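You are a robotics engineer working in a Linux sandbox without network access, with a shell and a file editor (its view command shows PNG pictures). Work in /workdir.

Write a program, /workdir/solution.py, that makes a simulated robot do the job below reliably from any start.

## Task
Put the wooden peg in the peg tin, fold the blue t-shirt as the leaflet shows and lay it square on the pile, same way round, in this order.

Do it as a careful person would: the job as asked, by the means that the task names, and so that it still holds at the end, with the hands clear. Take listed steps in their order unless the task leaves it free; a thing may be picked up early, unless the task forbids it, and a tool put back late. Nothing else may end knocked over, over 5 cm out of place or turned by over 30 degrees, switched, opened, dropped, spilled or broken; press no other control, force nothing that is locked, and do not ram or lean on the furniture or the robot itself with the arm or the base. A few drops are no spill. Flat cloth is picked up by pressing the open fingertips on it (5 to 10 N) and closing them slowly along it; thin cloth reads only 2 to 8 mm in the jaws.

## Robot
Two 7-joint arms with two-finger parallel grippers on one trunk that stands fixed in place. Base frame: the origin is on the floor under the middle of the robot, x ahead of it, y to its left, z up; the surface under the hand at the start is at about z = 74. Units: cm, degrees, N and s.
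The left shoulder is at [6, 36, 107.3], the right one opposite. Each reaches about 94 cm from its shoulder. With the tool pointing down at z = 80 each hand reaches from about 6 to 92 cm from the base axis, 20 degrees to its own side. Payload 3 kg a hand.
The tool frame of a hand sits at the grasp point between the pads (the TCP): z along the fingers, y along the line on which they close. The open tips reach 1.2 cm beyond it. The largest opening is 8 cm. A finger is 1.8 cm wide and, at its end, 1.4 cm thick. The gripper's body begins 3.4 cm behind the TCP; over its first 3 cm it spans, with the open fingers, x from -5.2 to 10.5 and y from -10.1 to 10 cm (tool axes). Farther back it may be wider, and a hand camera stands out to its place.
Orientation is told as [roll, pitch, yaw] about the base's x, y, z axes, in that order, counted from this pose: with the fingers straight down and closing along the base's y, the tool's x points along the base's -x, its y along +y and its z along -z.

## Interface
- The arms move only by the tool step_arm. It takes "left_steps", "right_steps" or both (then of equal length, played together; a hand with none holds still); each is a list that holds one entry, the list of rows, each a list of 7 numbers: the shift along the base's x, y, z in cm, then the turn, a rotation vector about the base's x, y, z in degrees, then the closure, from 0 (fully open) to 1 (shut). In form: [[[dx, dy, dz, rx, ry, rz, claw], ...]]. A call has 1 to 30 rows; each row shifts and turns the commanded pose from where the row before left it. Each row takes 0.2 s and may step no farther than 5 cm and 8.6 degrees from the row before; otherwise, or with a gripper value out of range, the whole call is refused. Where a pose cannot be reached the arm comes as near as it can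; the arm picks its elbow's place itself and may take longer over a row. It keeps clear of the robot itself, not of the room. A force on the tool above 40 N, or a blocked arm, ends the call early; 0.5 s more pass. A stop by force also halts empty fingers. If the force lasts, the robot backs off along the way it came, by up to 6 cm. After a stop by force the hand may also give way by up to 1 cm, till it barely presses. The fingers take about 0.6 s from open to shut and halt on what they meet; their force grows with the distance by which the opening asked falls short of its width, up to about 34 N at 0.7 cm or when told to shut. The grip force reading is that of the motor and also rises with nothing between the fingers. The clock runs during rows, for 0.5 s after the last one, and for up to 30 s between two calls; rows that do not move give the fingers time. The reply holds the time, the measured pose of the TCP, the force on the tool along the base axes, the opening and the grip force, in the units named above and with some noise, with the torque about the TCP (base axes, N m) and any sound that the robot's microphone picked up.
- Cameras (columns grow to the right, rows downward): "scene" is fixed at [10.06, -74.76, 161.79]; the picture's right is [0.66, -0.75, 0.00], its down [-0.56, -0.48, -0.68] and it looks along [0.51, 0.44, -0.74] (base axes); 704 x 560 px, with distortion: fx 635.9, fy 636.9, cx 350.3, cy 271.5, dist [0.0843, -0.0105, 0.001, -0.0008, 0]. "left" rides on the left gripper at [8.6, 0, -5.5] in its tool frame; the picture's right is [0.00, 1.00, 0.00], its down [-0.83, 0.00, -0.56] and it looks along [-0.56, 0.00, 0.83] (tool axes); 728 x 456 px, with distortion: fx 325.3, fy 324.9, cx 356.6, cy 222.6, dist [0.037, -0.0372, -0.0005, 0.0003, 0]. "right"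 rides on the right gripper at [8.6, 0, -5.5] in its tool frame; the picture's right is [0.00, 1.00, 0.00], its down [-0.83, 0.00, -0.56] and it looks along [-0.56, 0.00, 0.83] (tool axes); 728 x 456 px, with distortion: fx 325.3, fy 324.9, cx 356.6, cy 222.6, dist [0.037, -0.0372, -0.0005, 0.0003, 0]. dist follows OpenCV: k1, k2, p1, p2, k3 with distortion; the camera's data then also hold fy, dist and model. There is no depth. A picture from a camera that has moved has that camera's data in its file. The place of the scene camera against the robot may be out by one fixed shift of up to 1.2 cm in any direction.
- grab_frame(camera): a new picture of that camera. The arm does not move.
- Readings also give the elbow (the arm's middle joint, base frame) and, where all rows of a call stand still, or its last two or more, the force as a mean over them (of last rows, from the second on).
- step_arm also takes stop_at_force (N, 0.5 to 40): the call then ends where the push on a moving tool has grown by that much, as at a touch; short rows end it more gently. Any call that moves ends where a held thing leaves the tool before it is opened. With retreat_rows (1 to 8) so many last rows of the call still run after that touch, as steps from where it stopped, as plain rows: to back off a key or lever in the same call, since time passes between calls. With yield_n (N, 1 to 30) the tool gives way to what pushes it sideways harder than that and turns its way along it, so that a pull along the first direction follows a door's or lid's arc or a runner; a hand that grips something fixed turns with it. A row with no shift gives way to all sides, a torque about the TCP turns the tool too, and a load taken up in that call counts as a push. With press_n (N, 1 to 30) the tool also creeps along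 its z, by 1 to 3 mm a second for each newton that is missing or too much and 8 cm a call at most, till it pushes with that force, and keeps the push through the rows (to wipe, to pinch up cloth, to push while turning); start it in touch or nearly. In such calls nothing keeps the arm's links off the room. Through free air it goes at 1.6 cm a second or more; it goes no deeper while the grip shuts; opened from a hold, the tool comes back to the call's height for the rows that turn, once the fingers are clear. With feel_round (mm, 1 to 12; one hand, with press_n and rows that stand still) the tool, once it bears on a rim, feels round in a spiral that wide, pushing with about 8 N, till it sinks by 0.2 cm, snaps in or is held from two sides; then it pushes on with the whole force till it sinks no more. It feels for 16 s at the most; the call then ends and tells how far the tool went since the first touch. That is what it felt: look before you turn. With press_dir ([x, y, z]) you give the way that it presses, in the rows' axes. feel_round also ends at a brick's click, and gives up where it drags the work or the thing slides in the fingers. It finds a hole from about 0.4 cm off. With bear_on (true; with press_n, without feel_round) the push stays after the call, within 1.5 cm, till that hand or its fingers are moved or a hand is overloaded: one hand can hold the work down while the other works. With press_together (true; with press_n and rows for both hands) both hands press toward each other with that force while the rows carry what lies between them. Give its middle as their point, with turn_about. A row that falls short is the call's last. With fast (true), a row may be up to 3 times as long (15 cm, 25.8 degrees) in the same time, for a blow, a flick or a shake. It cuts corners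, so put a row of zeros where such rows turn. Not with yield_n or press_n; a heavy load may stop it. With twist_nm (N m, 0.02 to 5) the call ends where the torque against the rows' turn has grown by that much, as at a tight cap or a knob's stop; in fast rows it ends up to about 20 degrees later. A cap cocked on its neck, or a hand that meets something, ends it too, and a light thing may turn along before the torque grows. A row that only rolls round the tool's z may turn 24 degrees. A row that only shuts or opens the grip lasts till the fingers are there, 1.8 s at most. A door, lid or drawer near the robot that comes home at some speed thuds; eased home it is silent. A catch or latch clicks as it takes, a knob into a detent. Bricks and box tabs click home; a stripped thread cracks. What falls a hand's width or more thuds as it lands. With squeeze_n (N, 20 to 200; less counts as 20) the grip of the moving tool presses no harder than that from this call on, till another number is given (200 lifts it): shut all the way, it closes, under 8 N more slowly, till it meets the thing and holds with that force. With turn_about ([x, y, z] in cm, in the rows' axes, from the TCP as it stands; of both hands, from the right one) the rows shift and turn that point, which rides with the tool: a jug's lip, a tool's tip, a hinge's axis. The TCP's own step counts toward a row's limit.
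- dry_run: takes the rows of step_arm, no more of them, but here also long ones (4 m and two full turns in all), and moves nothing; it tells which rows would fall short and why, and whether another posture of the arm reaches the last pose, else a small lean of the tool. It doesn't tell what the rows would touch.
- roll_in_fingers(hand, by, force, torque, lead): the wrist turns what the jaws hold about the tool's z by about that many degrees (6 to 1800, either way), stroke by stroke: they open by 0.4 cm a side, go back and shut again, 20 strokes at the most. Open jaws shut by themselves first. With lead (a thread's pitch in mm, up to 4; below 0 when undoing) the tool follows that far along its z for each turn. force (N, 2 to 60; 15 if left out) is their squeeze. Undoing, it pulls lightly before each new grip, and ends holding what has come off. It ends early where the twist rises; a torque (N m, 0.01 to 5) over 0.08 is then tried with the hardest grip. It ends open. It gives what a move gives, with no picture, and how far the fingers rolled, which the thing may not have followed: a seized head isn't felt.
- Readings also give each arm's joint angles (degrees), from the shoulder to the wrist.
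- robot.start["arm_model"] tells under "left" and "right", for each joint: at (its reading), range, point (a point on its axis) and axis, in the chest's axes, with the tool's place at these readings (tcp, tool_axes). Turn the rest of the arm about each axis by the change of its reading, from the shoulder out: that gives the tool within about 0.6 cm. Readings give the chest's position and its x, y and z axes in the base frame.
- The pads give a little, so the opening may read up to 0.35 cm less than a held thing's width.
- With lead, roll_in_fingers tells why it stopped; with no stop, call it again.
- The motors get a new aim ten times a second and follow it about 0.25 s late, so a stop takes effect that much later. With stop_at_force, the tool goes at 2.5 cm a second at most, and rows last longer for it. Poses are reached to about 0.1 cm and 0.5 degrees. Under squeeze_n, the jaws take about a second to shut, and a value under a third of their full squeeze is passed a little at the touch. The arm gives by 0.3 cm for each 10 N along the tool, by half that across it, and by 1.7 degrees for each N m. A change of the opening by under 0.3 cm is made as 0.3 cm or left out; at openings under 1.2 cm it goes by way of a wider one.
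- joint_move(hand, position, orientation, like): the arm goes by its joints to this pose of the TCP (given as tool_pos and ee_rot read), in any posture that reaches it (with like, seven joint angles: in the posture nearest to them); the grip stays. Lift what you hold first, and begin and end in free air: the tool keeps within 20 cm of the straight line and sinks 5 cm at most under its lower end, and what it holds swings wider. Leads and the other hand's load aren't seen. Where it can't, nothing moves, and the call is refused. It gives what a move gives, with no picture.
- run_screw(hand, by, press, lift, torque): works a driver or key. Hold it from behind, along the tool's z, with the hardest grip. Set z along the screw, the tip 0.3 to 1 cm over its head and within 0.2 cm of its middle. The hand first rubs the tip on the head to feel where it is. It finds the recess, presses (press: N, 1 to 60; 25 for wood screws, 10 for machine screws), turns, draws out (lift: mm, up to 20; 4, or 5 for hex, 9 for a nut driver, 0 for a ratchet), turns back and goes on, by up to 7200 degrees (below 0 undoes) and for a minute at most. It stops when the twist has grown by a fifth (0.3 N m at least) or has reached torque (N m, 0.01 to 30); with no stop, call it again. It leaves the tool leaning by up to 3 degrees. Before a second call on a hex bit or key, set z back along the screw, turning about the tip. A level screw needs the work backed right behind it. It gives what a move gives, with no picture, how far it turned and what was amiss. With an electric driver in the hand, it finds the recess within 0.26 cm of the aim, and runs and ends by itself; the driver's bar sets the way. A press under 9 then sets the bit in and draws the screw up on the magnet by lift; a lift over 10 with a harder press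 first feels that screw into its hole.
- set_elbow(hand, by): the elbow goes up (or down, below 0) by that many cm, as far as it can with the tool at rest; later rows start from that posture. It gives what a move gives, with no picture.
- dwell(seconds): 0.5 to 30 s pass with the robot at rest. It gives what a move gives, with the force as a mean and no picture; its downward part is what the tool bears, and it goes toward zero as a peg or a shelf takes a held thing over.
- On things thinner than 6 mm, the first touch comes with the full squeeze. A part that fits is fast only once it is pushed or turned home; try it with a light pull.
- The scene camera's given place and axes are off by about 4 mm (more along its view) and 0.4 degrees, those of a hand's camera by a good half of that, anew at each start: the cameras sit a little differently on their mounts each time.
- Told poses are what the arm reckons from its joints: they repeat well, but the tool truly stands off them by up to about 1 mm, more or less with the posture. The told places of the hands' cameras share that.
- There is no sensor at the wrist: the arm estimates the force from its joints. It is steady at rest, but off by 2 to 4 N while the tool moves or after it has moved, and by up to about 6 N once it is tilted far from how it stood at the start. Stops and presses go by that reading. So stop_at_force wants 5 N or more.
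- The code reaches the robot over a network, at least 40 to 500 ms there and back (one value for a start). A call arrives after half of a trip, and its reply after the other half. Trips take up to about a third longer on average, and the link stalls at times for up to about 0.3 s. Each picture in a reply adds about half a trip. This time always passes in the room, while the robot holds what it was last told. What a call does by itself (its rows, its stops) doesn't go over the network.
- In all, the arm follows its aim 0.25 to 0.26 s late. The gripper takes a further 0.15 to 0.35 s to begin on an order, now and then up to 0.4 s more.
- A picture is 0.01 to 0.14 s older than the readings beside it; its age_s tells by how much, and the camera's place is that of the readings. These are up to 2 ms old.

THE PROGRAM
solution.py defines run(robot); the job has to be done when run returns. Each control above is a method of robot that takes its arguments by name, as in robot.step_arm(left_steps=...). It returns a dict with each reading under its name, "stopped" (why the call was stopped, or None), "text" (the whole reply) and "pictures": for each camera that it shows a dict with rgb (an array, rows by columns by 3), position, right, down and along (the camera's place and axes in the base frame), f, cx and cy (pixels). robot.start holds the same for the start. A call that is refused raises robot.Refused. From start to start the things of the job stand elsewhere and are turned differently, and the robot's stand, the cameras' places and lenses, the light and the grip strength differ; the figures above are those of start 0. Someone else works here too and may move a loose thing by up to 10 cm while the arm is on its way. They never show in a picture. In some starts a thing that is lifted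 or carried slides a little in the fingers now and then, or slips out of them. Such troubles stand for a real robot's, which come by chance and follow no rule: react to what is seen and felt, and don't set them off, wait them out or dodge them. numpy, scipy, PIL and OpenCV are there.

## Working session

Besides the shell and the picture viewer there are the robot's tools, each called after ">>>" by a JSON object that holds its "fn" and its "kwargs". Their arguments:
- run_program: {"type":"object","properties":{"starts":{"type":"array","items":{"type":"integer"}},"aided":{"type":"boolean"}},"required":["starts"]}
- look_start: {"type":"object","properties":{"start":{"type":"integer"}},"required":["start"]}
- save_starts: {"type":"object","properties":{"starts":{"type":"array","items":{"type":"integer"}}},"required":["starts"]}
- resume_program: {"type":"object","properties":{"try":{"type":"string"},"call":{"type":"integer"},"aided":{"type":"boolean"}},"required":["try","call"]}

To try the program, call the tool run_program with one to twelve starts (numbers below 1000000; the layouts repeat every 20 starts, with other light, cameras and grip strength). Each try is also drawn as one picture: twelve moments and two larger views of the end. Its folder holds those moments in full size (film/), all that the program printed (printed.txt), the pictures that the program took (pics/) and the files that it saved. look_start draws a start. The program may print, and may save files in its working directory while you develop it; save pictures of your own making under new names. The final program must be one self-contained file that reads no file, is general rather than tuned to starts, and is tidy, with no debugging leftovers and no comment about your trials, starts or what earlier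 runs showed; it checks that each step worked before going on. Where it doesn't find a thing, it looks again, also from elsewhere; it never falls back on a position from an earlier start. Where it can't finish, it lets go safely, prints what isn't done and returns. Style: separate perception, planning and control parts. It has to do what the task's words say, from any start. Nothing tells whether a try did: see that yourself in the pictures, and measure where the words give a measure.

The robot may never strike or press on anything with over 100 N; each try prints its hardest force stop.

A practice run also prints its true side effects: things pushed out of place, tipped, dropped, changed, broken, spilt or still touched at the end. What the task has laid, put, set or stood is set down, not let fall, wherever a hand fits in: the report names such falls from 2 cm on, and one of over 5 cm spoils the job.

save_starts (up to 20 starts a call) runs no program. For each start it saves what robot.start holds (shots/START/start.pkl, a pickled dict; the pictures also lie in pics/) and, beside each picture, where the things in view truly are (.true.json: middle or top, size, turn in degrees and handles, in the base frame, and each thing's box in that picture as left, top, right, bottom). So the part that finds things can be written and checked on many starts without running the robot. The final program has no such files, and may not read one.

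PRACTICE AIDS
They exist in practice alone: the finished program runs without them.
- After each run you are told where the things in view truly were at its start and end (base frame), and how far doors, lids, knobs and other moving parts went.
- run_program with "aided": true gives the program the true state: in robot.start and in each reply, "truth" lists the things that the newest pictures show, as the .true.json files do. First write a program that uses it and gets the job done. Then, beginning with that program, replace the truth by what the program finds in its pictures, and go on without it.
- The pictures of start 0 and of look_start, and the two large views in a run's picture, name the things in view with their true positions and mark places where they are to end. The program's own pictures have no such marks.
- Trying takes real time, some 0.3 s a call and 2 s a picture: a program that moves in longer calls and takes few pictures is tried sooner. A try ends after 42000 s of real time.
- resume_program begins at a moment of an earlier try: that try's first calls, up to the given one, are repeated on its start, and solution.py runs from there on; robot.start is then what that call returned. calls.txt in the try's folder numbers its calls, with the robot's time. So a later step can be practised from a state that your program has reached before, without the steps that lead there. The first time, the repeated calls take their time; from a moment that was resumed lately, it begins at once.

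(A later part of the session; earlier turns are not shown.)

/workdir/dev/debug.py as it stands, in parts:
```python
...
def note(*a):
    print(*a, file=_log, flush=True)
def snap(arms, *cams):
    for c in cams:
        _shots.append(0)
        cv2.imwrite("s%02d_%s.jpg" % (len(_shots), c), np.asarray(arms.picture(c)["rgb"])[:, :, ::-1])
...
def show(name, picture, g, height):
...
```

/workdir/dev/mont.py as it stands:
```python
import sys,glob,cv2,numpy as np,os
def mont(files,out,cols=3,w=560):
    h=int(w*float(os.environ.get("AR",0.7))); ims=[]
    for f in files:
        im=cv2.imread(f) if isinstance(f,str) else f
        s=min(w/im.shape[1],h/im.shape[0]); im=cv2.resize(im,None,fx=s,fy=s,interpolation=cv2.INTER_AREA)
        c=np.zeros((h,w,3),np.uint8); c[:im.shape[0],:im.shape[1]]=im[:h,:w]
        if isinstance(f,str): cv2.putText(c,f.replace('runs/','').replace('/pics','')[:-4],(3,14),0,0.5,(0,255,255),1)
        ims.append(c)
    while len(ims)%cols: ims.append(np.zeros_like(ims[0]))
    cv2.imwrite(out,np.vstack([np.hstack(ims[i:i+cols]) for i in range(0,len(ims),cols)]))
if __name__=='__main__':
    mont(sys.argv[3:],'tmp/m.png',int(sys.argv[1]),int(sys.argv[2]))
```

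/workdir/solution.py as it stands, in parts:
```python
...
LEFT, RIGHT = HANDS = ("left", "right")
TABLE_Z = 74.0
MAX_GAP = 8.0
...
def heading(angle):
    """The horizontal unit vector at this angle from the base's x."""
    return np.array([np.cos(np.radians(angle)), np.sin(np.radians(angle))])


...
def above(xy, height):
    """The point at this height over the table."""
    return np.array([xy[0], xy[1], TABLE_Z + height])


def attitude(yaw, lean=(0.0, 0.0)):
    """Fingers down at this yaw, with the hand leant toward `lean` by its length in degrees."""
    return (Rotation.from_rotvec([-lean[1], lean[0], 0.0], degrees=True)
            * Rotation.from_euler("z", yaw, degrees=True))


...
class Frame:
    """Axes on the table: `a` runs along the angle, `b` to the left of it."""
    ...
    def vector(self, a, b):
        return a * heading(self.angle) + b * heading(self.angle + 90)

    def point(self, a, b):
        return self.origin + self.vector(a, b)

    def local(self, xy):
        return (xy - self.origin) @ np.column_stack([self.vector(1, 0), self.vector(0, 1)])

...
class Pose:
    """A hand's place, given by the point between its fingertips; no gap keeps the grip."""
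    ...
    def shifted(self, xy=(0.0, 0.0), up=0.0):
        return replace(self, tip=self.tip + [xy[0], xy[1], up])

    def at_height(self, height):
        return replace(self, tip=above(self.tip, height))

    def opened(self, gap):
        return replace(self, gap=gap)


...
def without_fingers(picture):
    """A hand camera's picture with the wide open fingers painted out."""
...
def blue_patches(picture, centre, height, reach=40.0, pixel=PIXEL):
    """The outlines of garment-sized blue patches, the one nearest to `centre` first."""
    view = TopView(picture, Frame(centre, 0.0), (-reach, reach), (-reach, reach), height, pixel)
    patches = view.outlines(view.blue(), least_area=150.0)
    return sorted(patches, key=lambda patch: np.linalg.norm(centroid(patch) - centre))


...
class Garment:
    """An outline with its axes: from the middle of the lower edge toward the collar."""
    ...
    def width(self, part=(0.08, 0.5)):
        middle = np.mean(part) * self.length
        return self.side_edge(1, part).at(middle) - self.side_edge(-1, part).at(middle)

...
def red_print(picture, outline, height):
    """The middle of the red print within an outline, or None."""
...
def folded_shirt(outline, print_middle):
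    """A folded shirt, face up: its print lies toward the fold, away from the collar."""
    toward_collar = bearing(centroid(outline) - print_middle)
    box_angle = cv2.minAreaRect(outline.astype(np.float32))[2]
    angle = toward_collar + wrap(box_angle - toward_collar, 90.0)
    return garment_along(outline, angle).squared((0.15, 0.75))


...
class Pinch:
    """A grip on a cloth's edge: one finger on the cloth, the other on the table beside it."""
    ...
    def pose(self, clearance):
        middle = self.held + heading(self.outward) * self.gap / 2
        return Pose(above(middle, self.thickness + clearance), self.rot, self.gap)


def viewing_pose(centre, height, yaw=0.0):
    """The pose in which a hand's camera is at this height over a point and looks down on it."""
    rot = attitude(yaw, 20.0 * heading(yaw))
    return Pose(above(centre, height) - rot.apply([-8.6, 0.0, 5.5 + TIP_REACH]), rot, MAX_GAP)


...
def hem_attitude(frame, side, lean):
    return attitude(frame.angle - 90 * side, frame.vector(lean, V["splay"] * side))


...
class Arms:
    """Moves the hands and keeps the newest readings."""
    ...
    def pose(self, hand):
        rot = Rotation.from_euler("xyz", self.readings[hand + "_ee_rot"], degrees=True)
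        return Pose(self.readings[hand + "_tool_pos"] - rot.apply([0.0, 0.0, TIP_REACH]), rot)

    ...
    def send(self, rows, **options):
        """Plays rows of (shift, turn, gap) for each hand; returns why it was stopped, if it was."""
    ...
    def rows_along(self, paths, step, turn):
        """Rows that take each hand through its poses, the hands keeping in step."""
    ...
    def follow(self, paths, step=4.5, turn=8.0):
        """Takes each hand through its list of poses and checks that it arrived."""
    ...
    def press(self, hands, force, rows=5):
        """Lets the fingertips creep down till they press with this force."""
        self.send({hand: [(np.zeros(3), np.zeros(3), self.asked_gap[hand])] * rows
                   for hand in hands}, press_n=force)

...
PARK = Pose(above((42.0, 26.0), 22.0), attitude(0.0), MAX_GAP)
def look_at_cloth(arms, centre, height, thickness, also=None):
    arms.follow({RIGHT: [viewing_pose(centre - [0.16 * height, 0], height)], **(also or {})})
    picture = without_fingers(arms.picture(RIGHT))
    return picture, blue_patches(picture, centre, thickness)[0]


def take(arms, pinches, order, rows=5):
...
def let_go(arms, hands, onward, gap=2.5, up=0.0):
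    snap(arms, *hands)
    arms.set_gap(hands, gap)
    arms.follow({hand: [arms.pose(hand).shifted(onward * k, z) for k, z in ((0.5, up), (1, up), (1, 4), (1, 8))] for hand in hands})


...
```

View /workdir/tmp/m.png

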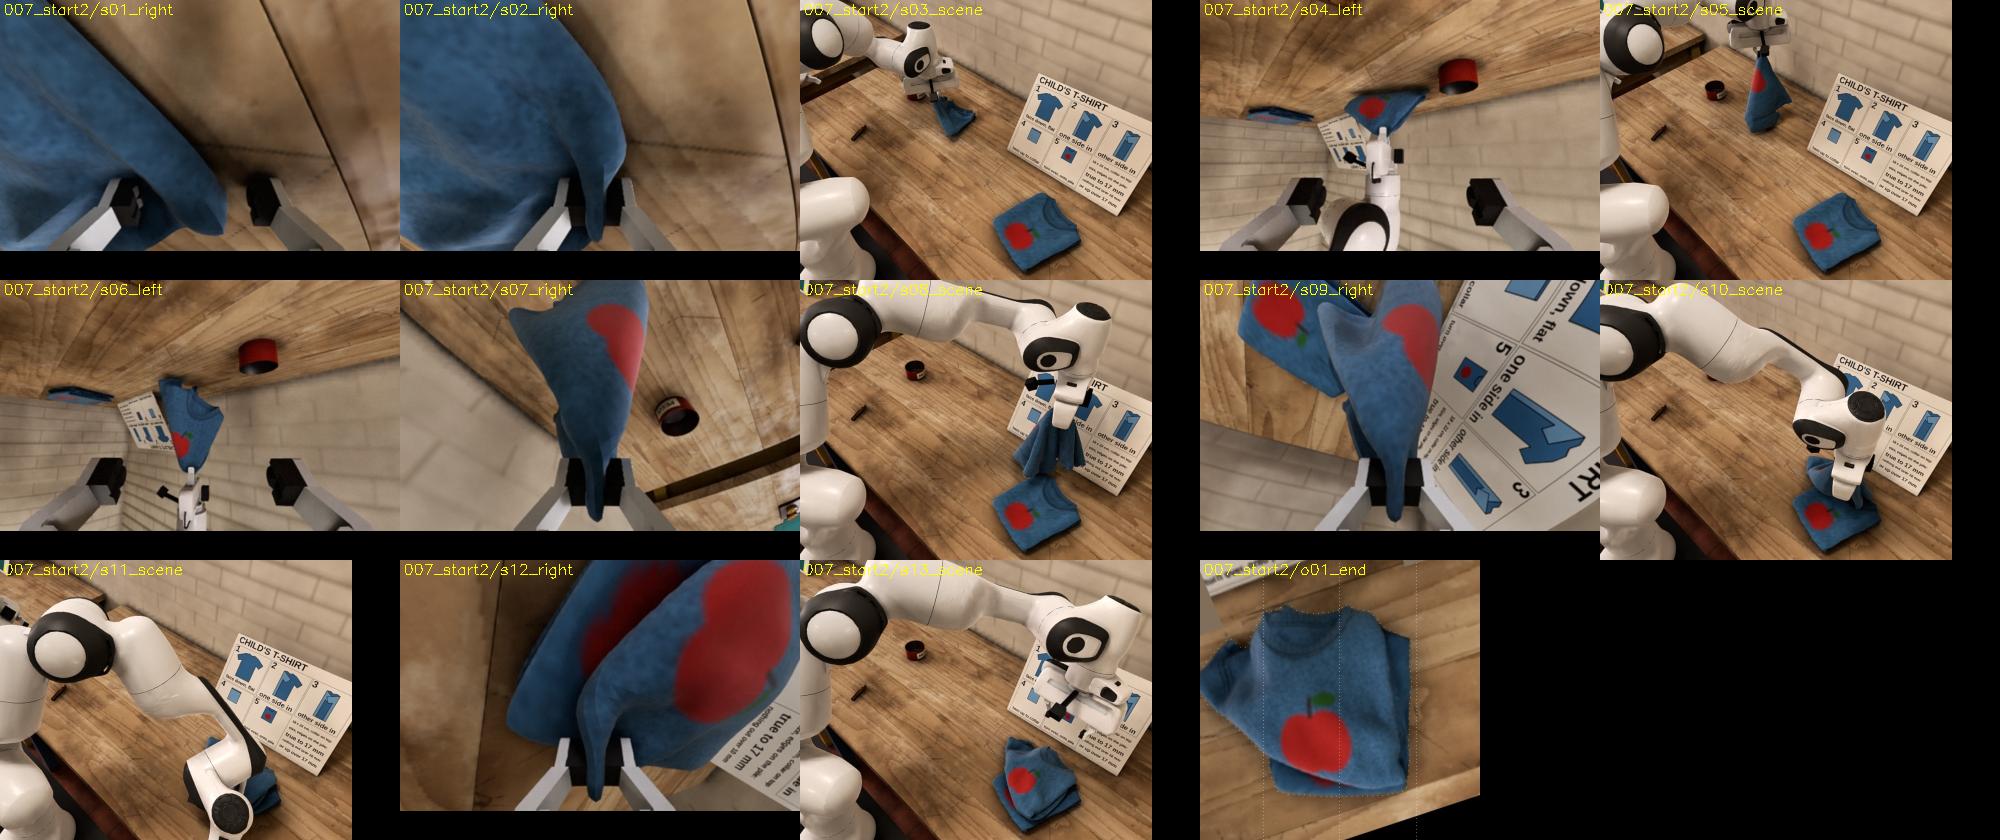

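```bash
cd /workdir; cat > dev/flip2.py <<'EOF'

def truth(robot):
    for t in robot.grab_frame(camera="right")["truth"]:
        if "shirt" in t["name"]: note({k: v for k, v in t.items() if k in ("name", "centre", "yaw", "top_z", "own_corners", "neck")})

def turn_over(arms, f, L, bite=3.2, back=20.0):
    pinches = {hand: Pinch(f.point(0, 6.5 * side), f.angle + 180, bite, 2.4, hem_attitude(f, side, -6)) for hand, side in ((LEFT, 1), (RIGHT, -1))}
    arms.follow({hand: [pinches[hand].pose(10.0).shifted(f.vector(0, 8 * side)).opened(MAX_GAP)] for hand, side in ((LEFT, 1), (RIGHT, -1))})
    pinches = take(arms, pinches, (), 7)
    hang = L - bite
    def both(pts): return {hand: [Pose(above(f.point(a, 6.5 * side), z), hem_attitude(f, side, lean)) for a, z, lean in pts] for hand, side in ((LEFT, 1), (RIGHT, -1))}
    up = [(bite + 0.25 * hang * np.sin(np.pi * k), 0.6 + (hang + 1.5) * k, -6 * (1 - k)) for k in np.linspace(0, 1, 9)[1:]]
    up += [(bite + (-back - bite) * k, hang + 2.1, 0) for k in (1 - np.cos(np.linspace(0, np.pi, 12)[1:])) / 2]
    arms.follow(both(up), step=3.5)
    snap(arms, "scene", RIGHT)
    down = []
    for part in np.linspace(0, 1, 13)[1:]:
        cos, sin = heading(90 * part)
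        down.append((-back + (hang + 4) * (0.3 * sin + 0.7 * part), 2.0 + hang * (0.3 * cos + 0.7 * (1 - part)), 12 * part))
    arms.follow(both(down), step=3.0)
    let_go(arms, HANDS, f.vector(4.0, 0), 3.5, 0.8)
    arms.follow({LEFT: [arms.pose(LEFT).shifted((-5, 14), 8)]})
    return f.point(-back + 4 + L / 2, 0)

def look_packet(arms, name, at, height=1.3, also=None):
    picture, outline = look_at_cloth(arms, at + [4, 0], 38, height, also)
    packet = folded_shirt(outline, red_print(picture, outline, height + 1))
    show(name, picture, packet, height)
    return packet

def twist(arms, c0, c1, yaw0, turn, base=0.0, force=4.0):
    p = Pose(above(c0, base + 8), attitude(yaw0), 8.0)
    arms.follow({RIGHT: [p.at_height(base + 14), p.at_height(base + 4.5), p.at_height(base + 2.2)]})
    arms.press((RIGHT,), force, 6)
    z = arms.pose(RIGHT).tip[2] - TABLE_Z
    arms.send(arms.rows_along({RIGHT: [Pose(above(c0 + (c1 - c0) * k, z), attitude(yaw0 + turn * k)) for k in np.linspace(0, 1, 5)[1:]]}, 1.6, 7), press_n=force)
    arms.follow({RIGHT: [arms.pose(RIGHT).shifted(up=k) for k in (1.5, 4, 9)]})

def flip_test(robot):
    arms = Arms(robot)
    f = Frame(np.array([56.77, -13.75]), 4.6); L, W = 22.5, 9.6
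    g = Frame(np.array([39.72, -62.83]), -18.3); top = 4.2
    at = turn_over(arms, f, L)
    packet = look_packet(arms, "flipped", at, also={LEFT: [PARK]}); truth(robot)
    c = packet.frame.point(packet.length / 2, 0)
    turn = (g.angle - packet.frame.angle) % 360
    twist(arms, c, g.point(11, 22), -90, turn)
    packet = look_packet(arms, "turned", g.point(11, 22) - [0, 0]) if False else None
    picture = without_fingers(arms.follow({RIGHT: [Pose(arms.pose(RIGHT).tip + [0, 0, 8], attitude(0)), viewing_pose(g.point(9, 14), 40)]}) or arms.picture(RIGHT))
    outline = blue_patches(picture, g.point(11, 22), 1.3)[0]
    packet = folded_shirt(outline, red_print(picture, outline, 2.3)); show("turned", picture, packet, 1.3); truth(robot)
    f = packet.frame; w = packet.width((0.15, 0.75)) / 2; bite = 3.5
    pinch = Pinch(f.point(10.5, -w), f.angle - 90, bite, 2.4, attitude(f.angle, f.vector(0, -2)))
    pinch = take(arms, {RIGHT: pinch}, (RIGHT,), 7)[RIGHT]
    b0 = g.local(pinch.held)[1]
    P = lambda b, z: Pose(above(g.point(10.5, b), z), attitude(g.angle))
    arms.follow({RIGHT: [P(b0 + 1, 5), P(b0 + 1, 10.5)]}, step=2); snap(arms, "scene", RIGHT)
    arms.follow({RIGHT: [P(7, 10.5)]}, step=2); snap(arms, "scene", RIGHT)
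    arms.follow({RIGHT: [P(3, 6.5)]}, step=2); snap(arms, "scene")
    arms.follow({RIGHT: [P(-w + bite, 5.6)]}, step=2); snap(arms, "scene")
    let_go(arms, (RIGHT,), g.vector(0, -4.5), 4.0, 1.2)
    picture, outline = look_at_cloth(arms, g.point(15, 0), 40, 4.6)
    show("end", picture, Garment(outline, g), 5.2)
    snap(arms, "scene"); truth(robot)
_run = flip_test
VARIANTS = {}
EOF
cat src/*.py dev/debug.py dev/flip2.py > solution.py
cat > dev/last.sh <<'EOF'
cd /workdir; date; d=$(ls -d runs/* | tail -n 1); echo $d; grep -v "^t=" $d/log.txt | cut -c1-400; grep pinch $d/log.txt | sed 's/ q\[[^]]*\]//g'; python3 dev/mont.py 5 400 $d/s[0-9]*.jpg $d/o*.jpg
EOF
```

```text
(no output)
```

>>> {"fn": "resume_program", "kwargs": {"try": "006_start2", "call": 73, "aided": true}}

```text
start 2: the program ran to its end; ended at 177 s after 55 calls; force stops 0; side effects: none; picture: runs/008_start2/film.png
truly, at the start (base frame, cm): wooden peg middle [37.3, 8.0, 74.8], turned 110.0 degrees; peg tin middle [67.5, 10.2, 76.5], turned 12.0 degrees; blue t-shirt middle [48.5, -26.3, 74.2], its own corners (two of the hem, then the upper outer ends) [[25.7, -43.4, 74.2], [25.0, -10.1, 74.2], [59.5, -0.8, 74.3], [60.5, -51.3, 74.3]], the middle of its top edge [68.8, -25.9, 74.2], 100% lying open; t-shirt leaflet middle [80.7, -59.9, 87.3], turned -87.0 degrees; folded blue t-shirt middle [50.5, -66.4, 77.1], turned -109.0 degrees
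truly, at the end (base frame, cm): wooden peg middle [37.3, 8.0, 74.8], turned 110.0 degrees; peg tin middle [67.5, 10.2, 76.5], turned 12.0 degrees; blue t-shirt middle [50.6, -64.6, 78.6], its own corners (two of the hem, then the upper outer ends) [[60.6, -61.6, 75.8], [55.6, -72.2, 78.7], [56.8, -62.7, 79.2], [54.3, -68.3, 78.7]], the middle of its top edge [61.5, -69.7, 78.4], 28% lying open; folded blue t-shirt middle [49.4, -70.3, 77.1], turned -107.0 degrees; folded blue t-shirt middle [50.9, -68.0, 75.0], turned -110.0 degrees; t-shirt leaflet middle [80.7, -59.9, 87.3], turned -87.0 degrees
```

```bash
sh /workdir/dev/last.sh
```

```text
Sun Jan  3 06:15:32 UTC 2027
runs/008_start2
layout 4 {}
edge offset left -0.3968750000000001
edge offset right -0.19843749999999982
SHOW flipped [ 63.47 -12.79] ang -173.3 len 24.25 left 9.27..10.72 right -9.31..-10.82 hemang 1.5
{'name': 'blue t-shirt', 'centre': [53.3, -14.3, 75.2], 'top_z': 77.5, 'own_corners': [[45.2, -21.0, 74.2], [45.0, -9.1, 74.4], [48.2, -18.6, 75.6], [48.6, -12.0, 74.6]], 'neck': [40.9, -14.8, 74.2]}
SHOW turned [ 45.06 -40.02] ang -24.9 len 24.47 left 9.10..10.91 right -9.15..-10.59 hemang 1.6
{'name': 'blue t-shirt', 'centre': [55.0, -44.7, 75.2], 'top_z': 77.6, 'own_corners': [[65.4, -42.9, 74.2], [59.3, -53.3, 74.4], [61.3, -43.4, 75.4], [57.7, -49.1, 74.6]], 'neck': [66.3, -50.4, 74.2]}
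{'name': 't-shirt leaflet', 'centre': [80.7, -59.9, 87.3], 'yaw': -87.0}
{'name': 'folded blue t-shirt', 'centre': [50.5, -66.4, 77.1], 'yaw': -109.0}
{'name': 'folded blue t-shirt', 'centre': [51.5, -66.1, 75.0], 'yaw': -111.0}
edge offset right 0.15937500000000027
SHOW end [ 39.72 -62.83] ang -18.3 len 22.62 left 10.38..10.57 right -12.71..-12.51 hemang -2.0
{'name': 'blue t-shirt', 'centre': [50.6, -64.6, 78.6], 'top_z': 81.7, 'own_corners': [[60.6, -61.6, 75.8], [55.6, -72.2, 78.7], [56.8, -62.7, 79.2], [54.3, -68.3, 78.7]], 'neck': [61.5, -69.7, 78.4]}
{'name': 'folded blue t-shirt', 'centre': [49.4, -70.3, 77.1], 'yaw': -107.0}
{'name': 'folded blue t-shirt', 'centre': [50.9, -68.0, 75.0], 'yaw': -110.0}
{'name': 't-shirt leaflet', 'centre': [80.7, -59.9, 87.3], 'yaw': -87.0}
t=122.2 turn_over/take/pinch | l [59.7, -7.4, 74.9] [6, -12, -86] F[-1, -1, 8] gap 0.75 gf 19 | r [60.6, -19.6, 74.8] [-6, -12, 95] F[-4, 3, 6] gap 0.78 gf 18
t=163.9 flip_test/take/pinch | r [51.7, -50.6, 74.8] [2, 0, -25] F[-4, -3, 7] gap 0.47 gf 39
```

View /workdir/tmp/m.png

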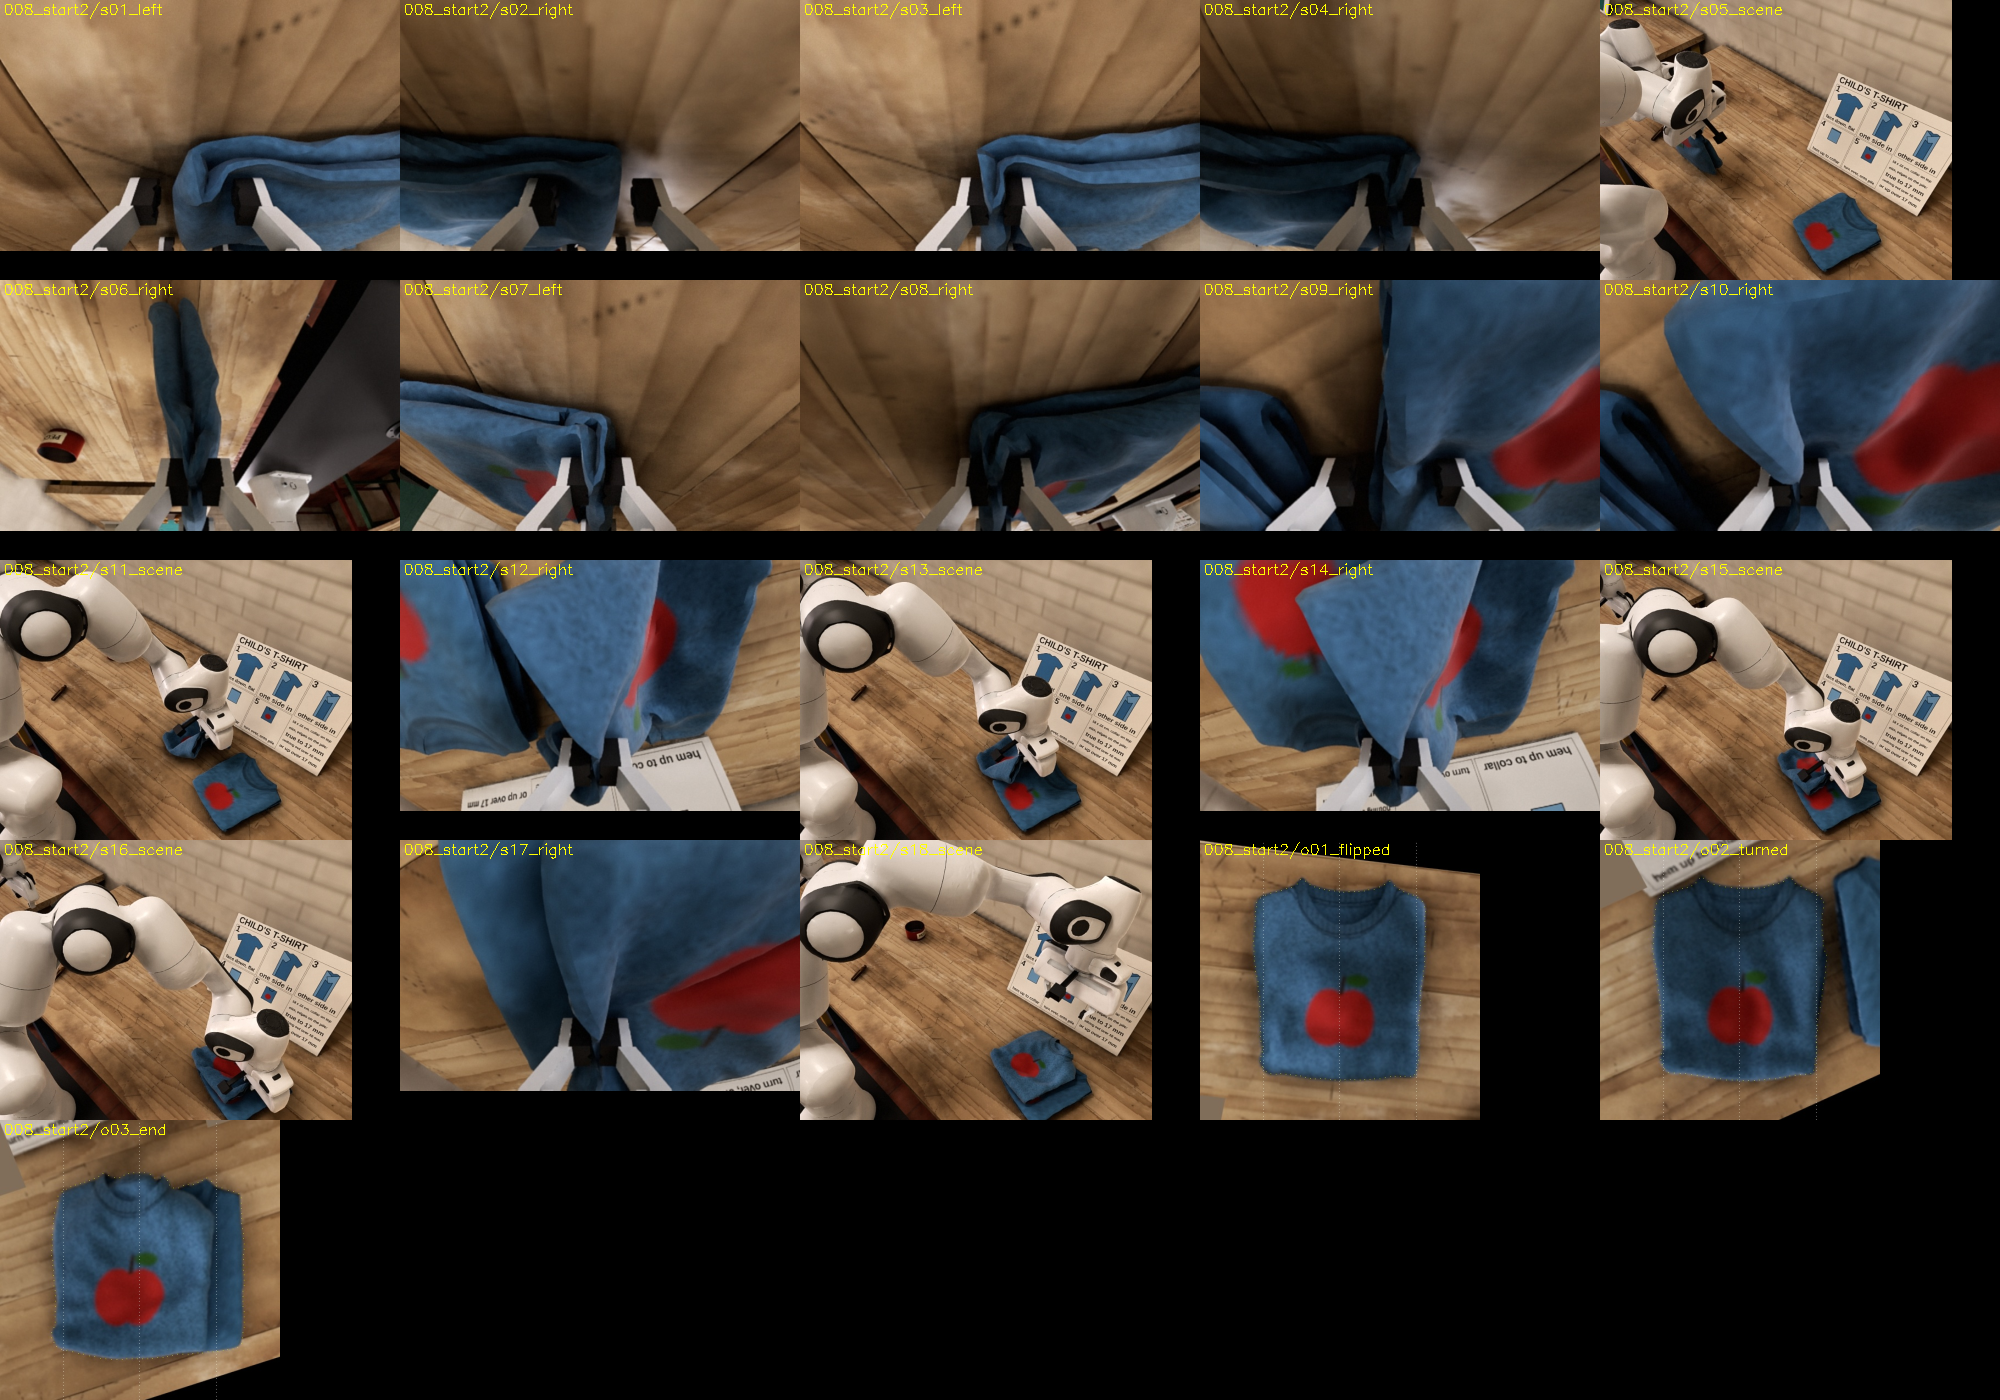

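```bash
cd /workdir && ls && ls runs && cat src/a_geom.py src/b_see.py
```

```text
__pycache__
dev
pics
runs
shots
solution.py
src
start0
tmp
003_start0
004_start0
004_start1
004_start17
004_start18
004_start3
004_start6
005_start6
006_start0
006_start1
006_start13
006_start16
006_start2
006_start4
006_start7
006_start9
007_start2
008_start2
"""Put the peg in its tin, fold the t-shirt as the leaflet shows and lay it on the pile.

Units are cm, degrees and N, in the robot's base frame. The file has five parts:
geometry, perception, planning, control and the job itself.
"""
from dataclasses import dataclass, replace

import cv2
import numpy as np
from scipy.spatial.transform import Rotation

LEFT, RIGHT = HANDS = ("left", "right")
TABLE_Z = 74.0
MAX_GAP = 8.0
TIP_REACH = 1.2  # how far the fingertips stand beyond the TCP
SHOULDER = {LEFT: np.array([6.0, 36.0]), RIGHT: np.array([6.0, -36.0])}


class JobError(Exception):
    """A step could not be done."""


# ---------------------------------------------------------------- geometry

def heading(angle):
    """The horizontal unit vector at this angle from the base's x."""
    return np.array([np.cos(np.radians(angle)), np.sin(np.radians(angle))])


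def bearing(vector):
    return float(np.degrees(np.arctan2(vector[1], vector[0])))


def wrap(angle, period=360.0):
    return (angle + period / 2) % period - period / 2


def above(xy, height):
    """The point at this height over the table."""
    return np.array([xy[0], xy[1], TABLE_Z + height])


def attitude(yaw, lean=(0.0, 0.0)):
    """Fingers down at this yaw, with the hand leant toward `lean` by its length in degrees."""
    return (Rotation.from_rotvec([-lean[1], lean[0], 0.0], degrees=True)
            * Rotation.from_euler("z", yaw, degrees=True))


@dataclass(frozen=True)
class Frame:
    """Axes on the table: `a` runs along the angle, `b` to the left of it."""
    origin: np.ndarray
    angle: float

    def vector(self, a, b):
        return a * heading(self.angle) + b * heading(self.angle + 90)

    def point(self, a, b):
        return self.origin + self.vector(a, b)

    def local(self, xy):
        return (xy - self.origin) @ np.column_stack([self.vector(1, 0), self.vector(0, 1)])

    def world(self, ab):
        return self.origin + np.asarray(ab) @ np.array([self.vector(1, 0), self.vector(0, 1)])

    def moved(self, a, b, turn=0.0):
        return Frame(self.point(a, b), self.angle + turn)


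@dataclass(frozen=True)
class Pose:
    """A hand's place, given by the point between its fingertips; no gap keeps the grip."""
    tip: np.ndarray
    rot: Rotation
    gap: float = None

    @property
    def tcp(self):
        return self.tip + self.rot.apply([0.0, 0.0, TIP_REACH])

    def shifted(self, xy=(0.0, 0.0), up=0.0):
        return replace(self, tip=self.tip + [xy[0], xy[1], up])

    def at_height(self, height):
        return replace(self, tip=above(self.tip, height))

    def opened(self, gap):
        return replace(self, gap=gap)


# -------------------------------------------------------------- perception

PIXEL = 0.1  # size of a pixel in the top views


def project(picture, points):
    """The pixels at which points appear, and whether the camera can see them."""
    rays = points - np.asarray(picture["position"])
    depth = np.maximum(rays @ np.asarray(picture["along"]), 1e-3)
    x = rays @ np.asarray(picture["right"]) / depth
    y = rays @ np.asarray(picture["down"]) / depth
    k1, k2, p1, p2, k3 = picture.get("dist", np.zeros(5))
    r2 = np.minimum(x * x + y * y, 2.2)
    radial = 1 + r2 * (k1 + r2 * (k2 + r2 * k3))
    col = picture["cx"] + picture["f"] * (x * radial + 2 * p1 * x * y + p2 * (r2 + 2 * x * x))
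    row = picture["cy"] + picture.get("fy", picture["f"]) * (
        y * radial + p1 * (r2 + 2 * y * y) + 2 * p2 * x * y)
    rows, cols = picture["rgb"].shape[:2]
    return col, row, (col > 0) & (col < cols - 1) & (row > 0) & (row < rows - 1)


def blueness(rgb):
    rgb = rgb.astype(np.float32)
    return (rgb[..., 2] - rgb[..., 0]) / (rgb.sum(axis=-1) + 20)


class TopView:
    """A picture redrawn as seen from straight above, true for things at one height."""

    def __init__(self, picture, frame, a_range, b_range, height, pixel=PIXEL):
        self.frame, self.pixel = frame, pixel
        self.corner = np.array([a_range[0], b_range[0]])
        grid = np.stack(np.meshgrid(np.arange(*a_range, pixel), np.arange(*b_range, pixel)), -1)
        points = np.dstack([frame.world(grid), np.full(grid.shape[:2], TABLE_Z + height)])
        col, row, self.seen = project(picture, points)
        self.rgb = cv2.remap(np.ascontiguousarray(picture["rgb"], np.uint8),
                             col.astype(np.float32), row.astype(np.float32), cv2.INTER_LINEAR)

    def world(self, pixels):
        return self.frame.world(self.corner + self.pixel * np.asarray(pixels, float))

    def blue(self):
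        return (blueness(cv2.GaussianBlur(self.rgb, (0, 0), 1.0)) > 0.0) & self.seen

    def outlines(self, mask, least_area, thinnest=0.5):
        """The outlines of a mask's patches on the table, largest first."""
        size = int(thinnest / self.pixel) | 1
        mask = cv2.morphologyEx(mask.astype(np.uint8), cv2.MORPH_OPEN,
                                cv2.getStructuringElement(cv2.MORPH_ELLIPSE, (size, size)))
        contours, _ = cv2.findContours(mask, cv2.RETR_EXTERNAL, cv2.CHAIN_APPROX_NONE)
        return [self.world(c[:, 0]) for c in sorted(contours, key=cv2.contourArea, reverse=True)
                if cv2.contourArea(c) * self.pixel ** 2 >= least_area]


def area(outline):
    return cv2.contourArea(outline.astype(np.float32))


def centroid(outline):
    m = cv2.moments(outline.astype(np.float32))
    return np.array([m["m10"], m["m01"]]) / m["m00"]


def without_fingers(picture):
    """A hand camera's picture with the wide open fingers painted out."""
    rgb = np.array(picture["rgb"], np.uint8)
    finger = np.array([[0.31, 0.20], [0.66, 0.20], [1.25, 0.80], [0.50, 0.80], [0.31, 0.52]])
    for side in (1, -1):
        corners = finger * [side, 1] * picture["f"] + [picture["cx"], picture["cy"]]
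        cv2.fillPoly(rgb, [corners.astype(np.int32)], (128, 110, 90))
    return {**picture, "rgb": rgb}


def blue_patches(picture, centre, height, reach=40.0, pixel=PIXEL):
    """The outlines of garment-sized blue patches, the one nearest to `centre` first."""
    view = TopView(picture, Frame(centre, 0.0), (-reach, reach), (-reach, reach), height, pixel)
    patches = view.outlines(view.blue(), least_area=150.0)
    return sorted(patches, key=lambda patch: np.linalg.norm(centroid(patch) - centre))


@dataclass(frozen=True)
class Edge:
    """A straight edge: one coordinate as a function of the other."""
    offset: float
    slope: float

    def at(self, place):
        return self.offset + self.slope * place

    @property
    def angle(self):
        return float(np.degrees(np.arctan(self.slope)))


def fit_edge(along, across, span, side):
    """The line through the outermost points on one side (+1 or -1), untroubled by a few bumps."""
    places, values = [], []
    for place in np.arange(span[0], span[1] + 0.01, 0.5):
        near = np.abs(along - place) < 0.12
        if near.any():
            places.append(place)
            values.append(side * np.max(side * across[near]))
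    if len(places) < 4:
        raise JobError("an edge of the cloth isn't where it should be")
    places, values = np.array(places), np.array(values)
    i, j = np.triu_indices(len(places), max(1, len(places) // 3))
    slope = np.median((values[j] - values[i]) / (places[j] - places[i]))
    return Edge(float(np.median(values - slope * places)), float(slope))


@dataclass(frozen=True)
class Garment:
    """An outline with its axes: from the middle of the lower edge toward the collar."""
    outline: np.ndarray
    frame: Frame

    @property
    def points(self):
        return self.frame.local(self.outline)

    @property
    def length(self):
        return float(self.points[:, 0].max())

    def side_edge(self, side, part=(0.08, 0.5)):
        a, b = self.points.T
        return fit_edge(a, b, np.multiply(part, self.length), side)

    def lower_edge(self, span=(-7.0, 7.0)):
        a, b = self.points.T
        return fit_edge(b, a, span, -1)

    def width(self, part=(0.08, 0.5)):
        middle = np.mean(part) * self.length
        return self.side_edge(1, part).at(middle) - self.side_edge(-1, part).at(middle)

    def cuff(self, side):
        """The outer tip of a sleeve and the edge of its opening."""
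        a, b = self.points.T
        tip = np.median(a[side * b > np.max(side * b) - 0.2])
        return tip, fit_edge(a, b, (tip - 7.0, tip - 1.5), side)

    def squared(self, part=(0.08, 0.5)):
        """The same garment with its axes laid midway between its side edges."""
        garment = self
        for _ in range(3):
            left, right = garment.side_edge(1, part), garment.side_edge(-1, part)
            garment = garment.with_axis((left.offset + right.offset) / 2,
                                        (left.angle + right.angle) / 2)
        return garment

    def squared_to_side(self, side, half_width):
        """The same garment with its axes laid half a width from one side edge."""
        garment = self
        for _ in range(3):
            edge = garment.side_edge(side)
            garment = garment.with_axis(edge.offset - side * half_width, edge.angle)
        return garment

    def with_axis(self, offset, turn):
        turned = replace(self, frame=self.frame.moved(0.0, offset, turn))
        return replace(self, frame=turned.frame.moved(turned.lower_edge().offset, 0.0))


def garment_along(outline, angle):
    """A garment with rough axes through its middle at this angle."""
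    frame = Frame(centroid(outline), angle)
    return Garment(outline, frame.moved(frame.local(outline)[:, 0].min(), 0.0))


def flat_shirt(outline):
    """A spread shirt: its axis is its mirror line, and its sleeves are at the collar's end."""
    centre, sample = centroid(outline), outline[::max(1, len(outline) // 200)]

    def mismatch(angle):
        points = Frame(centre, angle).local(sample)
        return np.linalg.norm(points[:, None] - points * [1, -1], axis=2).min(axis=1).mean()

    angle = min(np.arange(-90.0, 90.0, 2.0), key=mismatch)
    a, b = Frame(centre, angle).local(outline).T
    return garment_along(outline, angle if a[np.argmax(np.abs(b))] > 0 else angle + 180).squared()


def red_print(picture, outline, height):
    """The middle of the red print within an outline, or None."""
    view = TopView(picture, Frame(centroid(outline), 0.0), (-16, 16), (-16, 16), height)
    rgb = view.rgb.astype(np.float32)
    red = rgb[..., 0] > 1.1 * (rgb[..., 1] + rgb[..., 2]) + 5
    for patch in view.outlines(red, least_area=12.0):
        if cv2.pointPolygonTest(outline.astype(np.float32), tuple(centroid(patch)), False) > 0:
            return centroid(patch)
    return None


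def folded_shirt(outline, print_middle):
    """A folded shirt, face up: its print lies toward the fold, away from the collar."""
    toward_collar = bearing(centroid(outline) - print_middle)
    box_angle = cv2.minAreaRect(outline.astype(np.float32))[2]
    angle = toward_collar + wrap(box_angle - toward_collar, 90.0)
    return garment_along(outline, angle).squared((0.15, 0.75))


def cloth_edge_offset(picture, point, outward, height):
    """How far beyond `point`, in the direction `outward`, the cloth ends; None if unseen."""
    view = TopView(picture, Frame(point, outward), (-2.5, 2.5), (-0.8, 0.8), height, 0.05)
    share = view.blue().mean(axis=0)
    if share[:4].mean() < 0.7 or share[-4:].mean() > 0.3:
        return None
    return float(view.corner[0] + view.pixel * share.sum())
```

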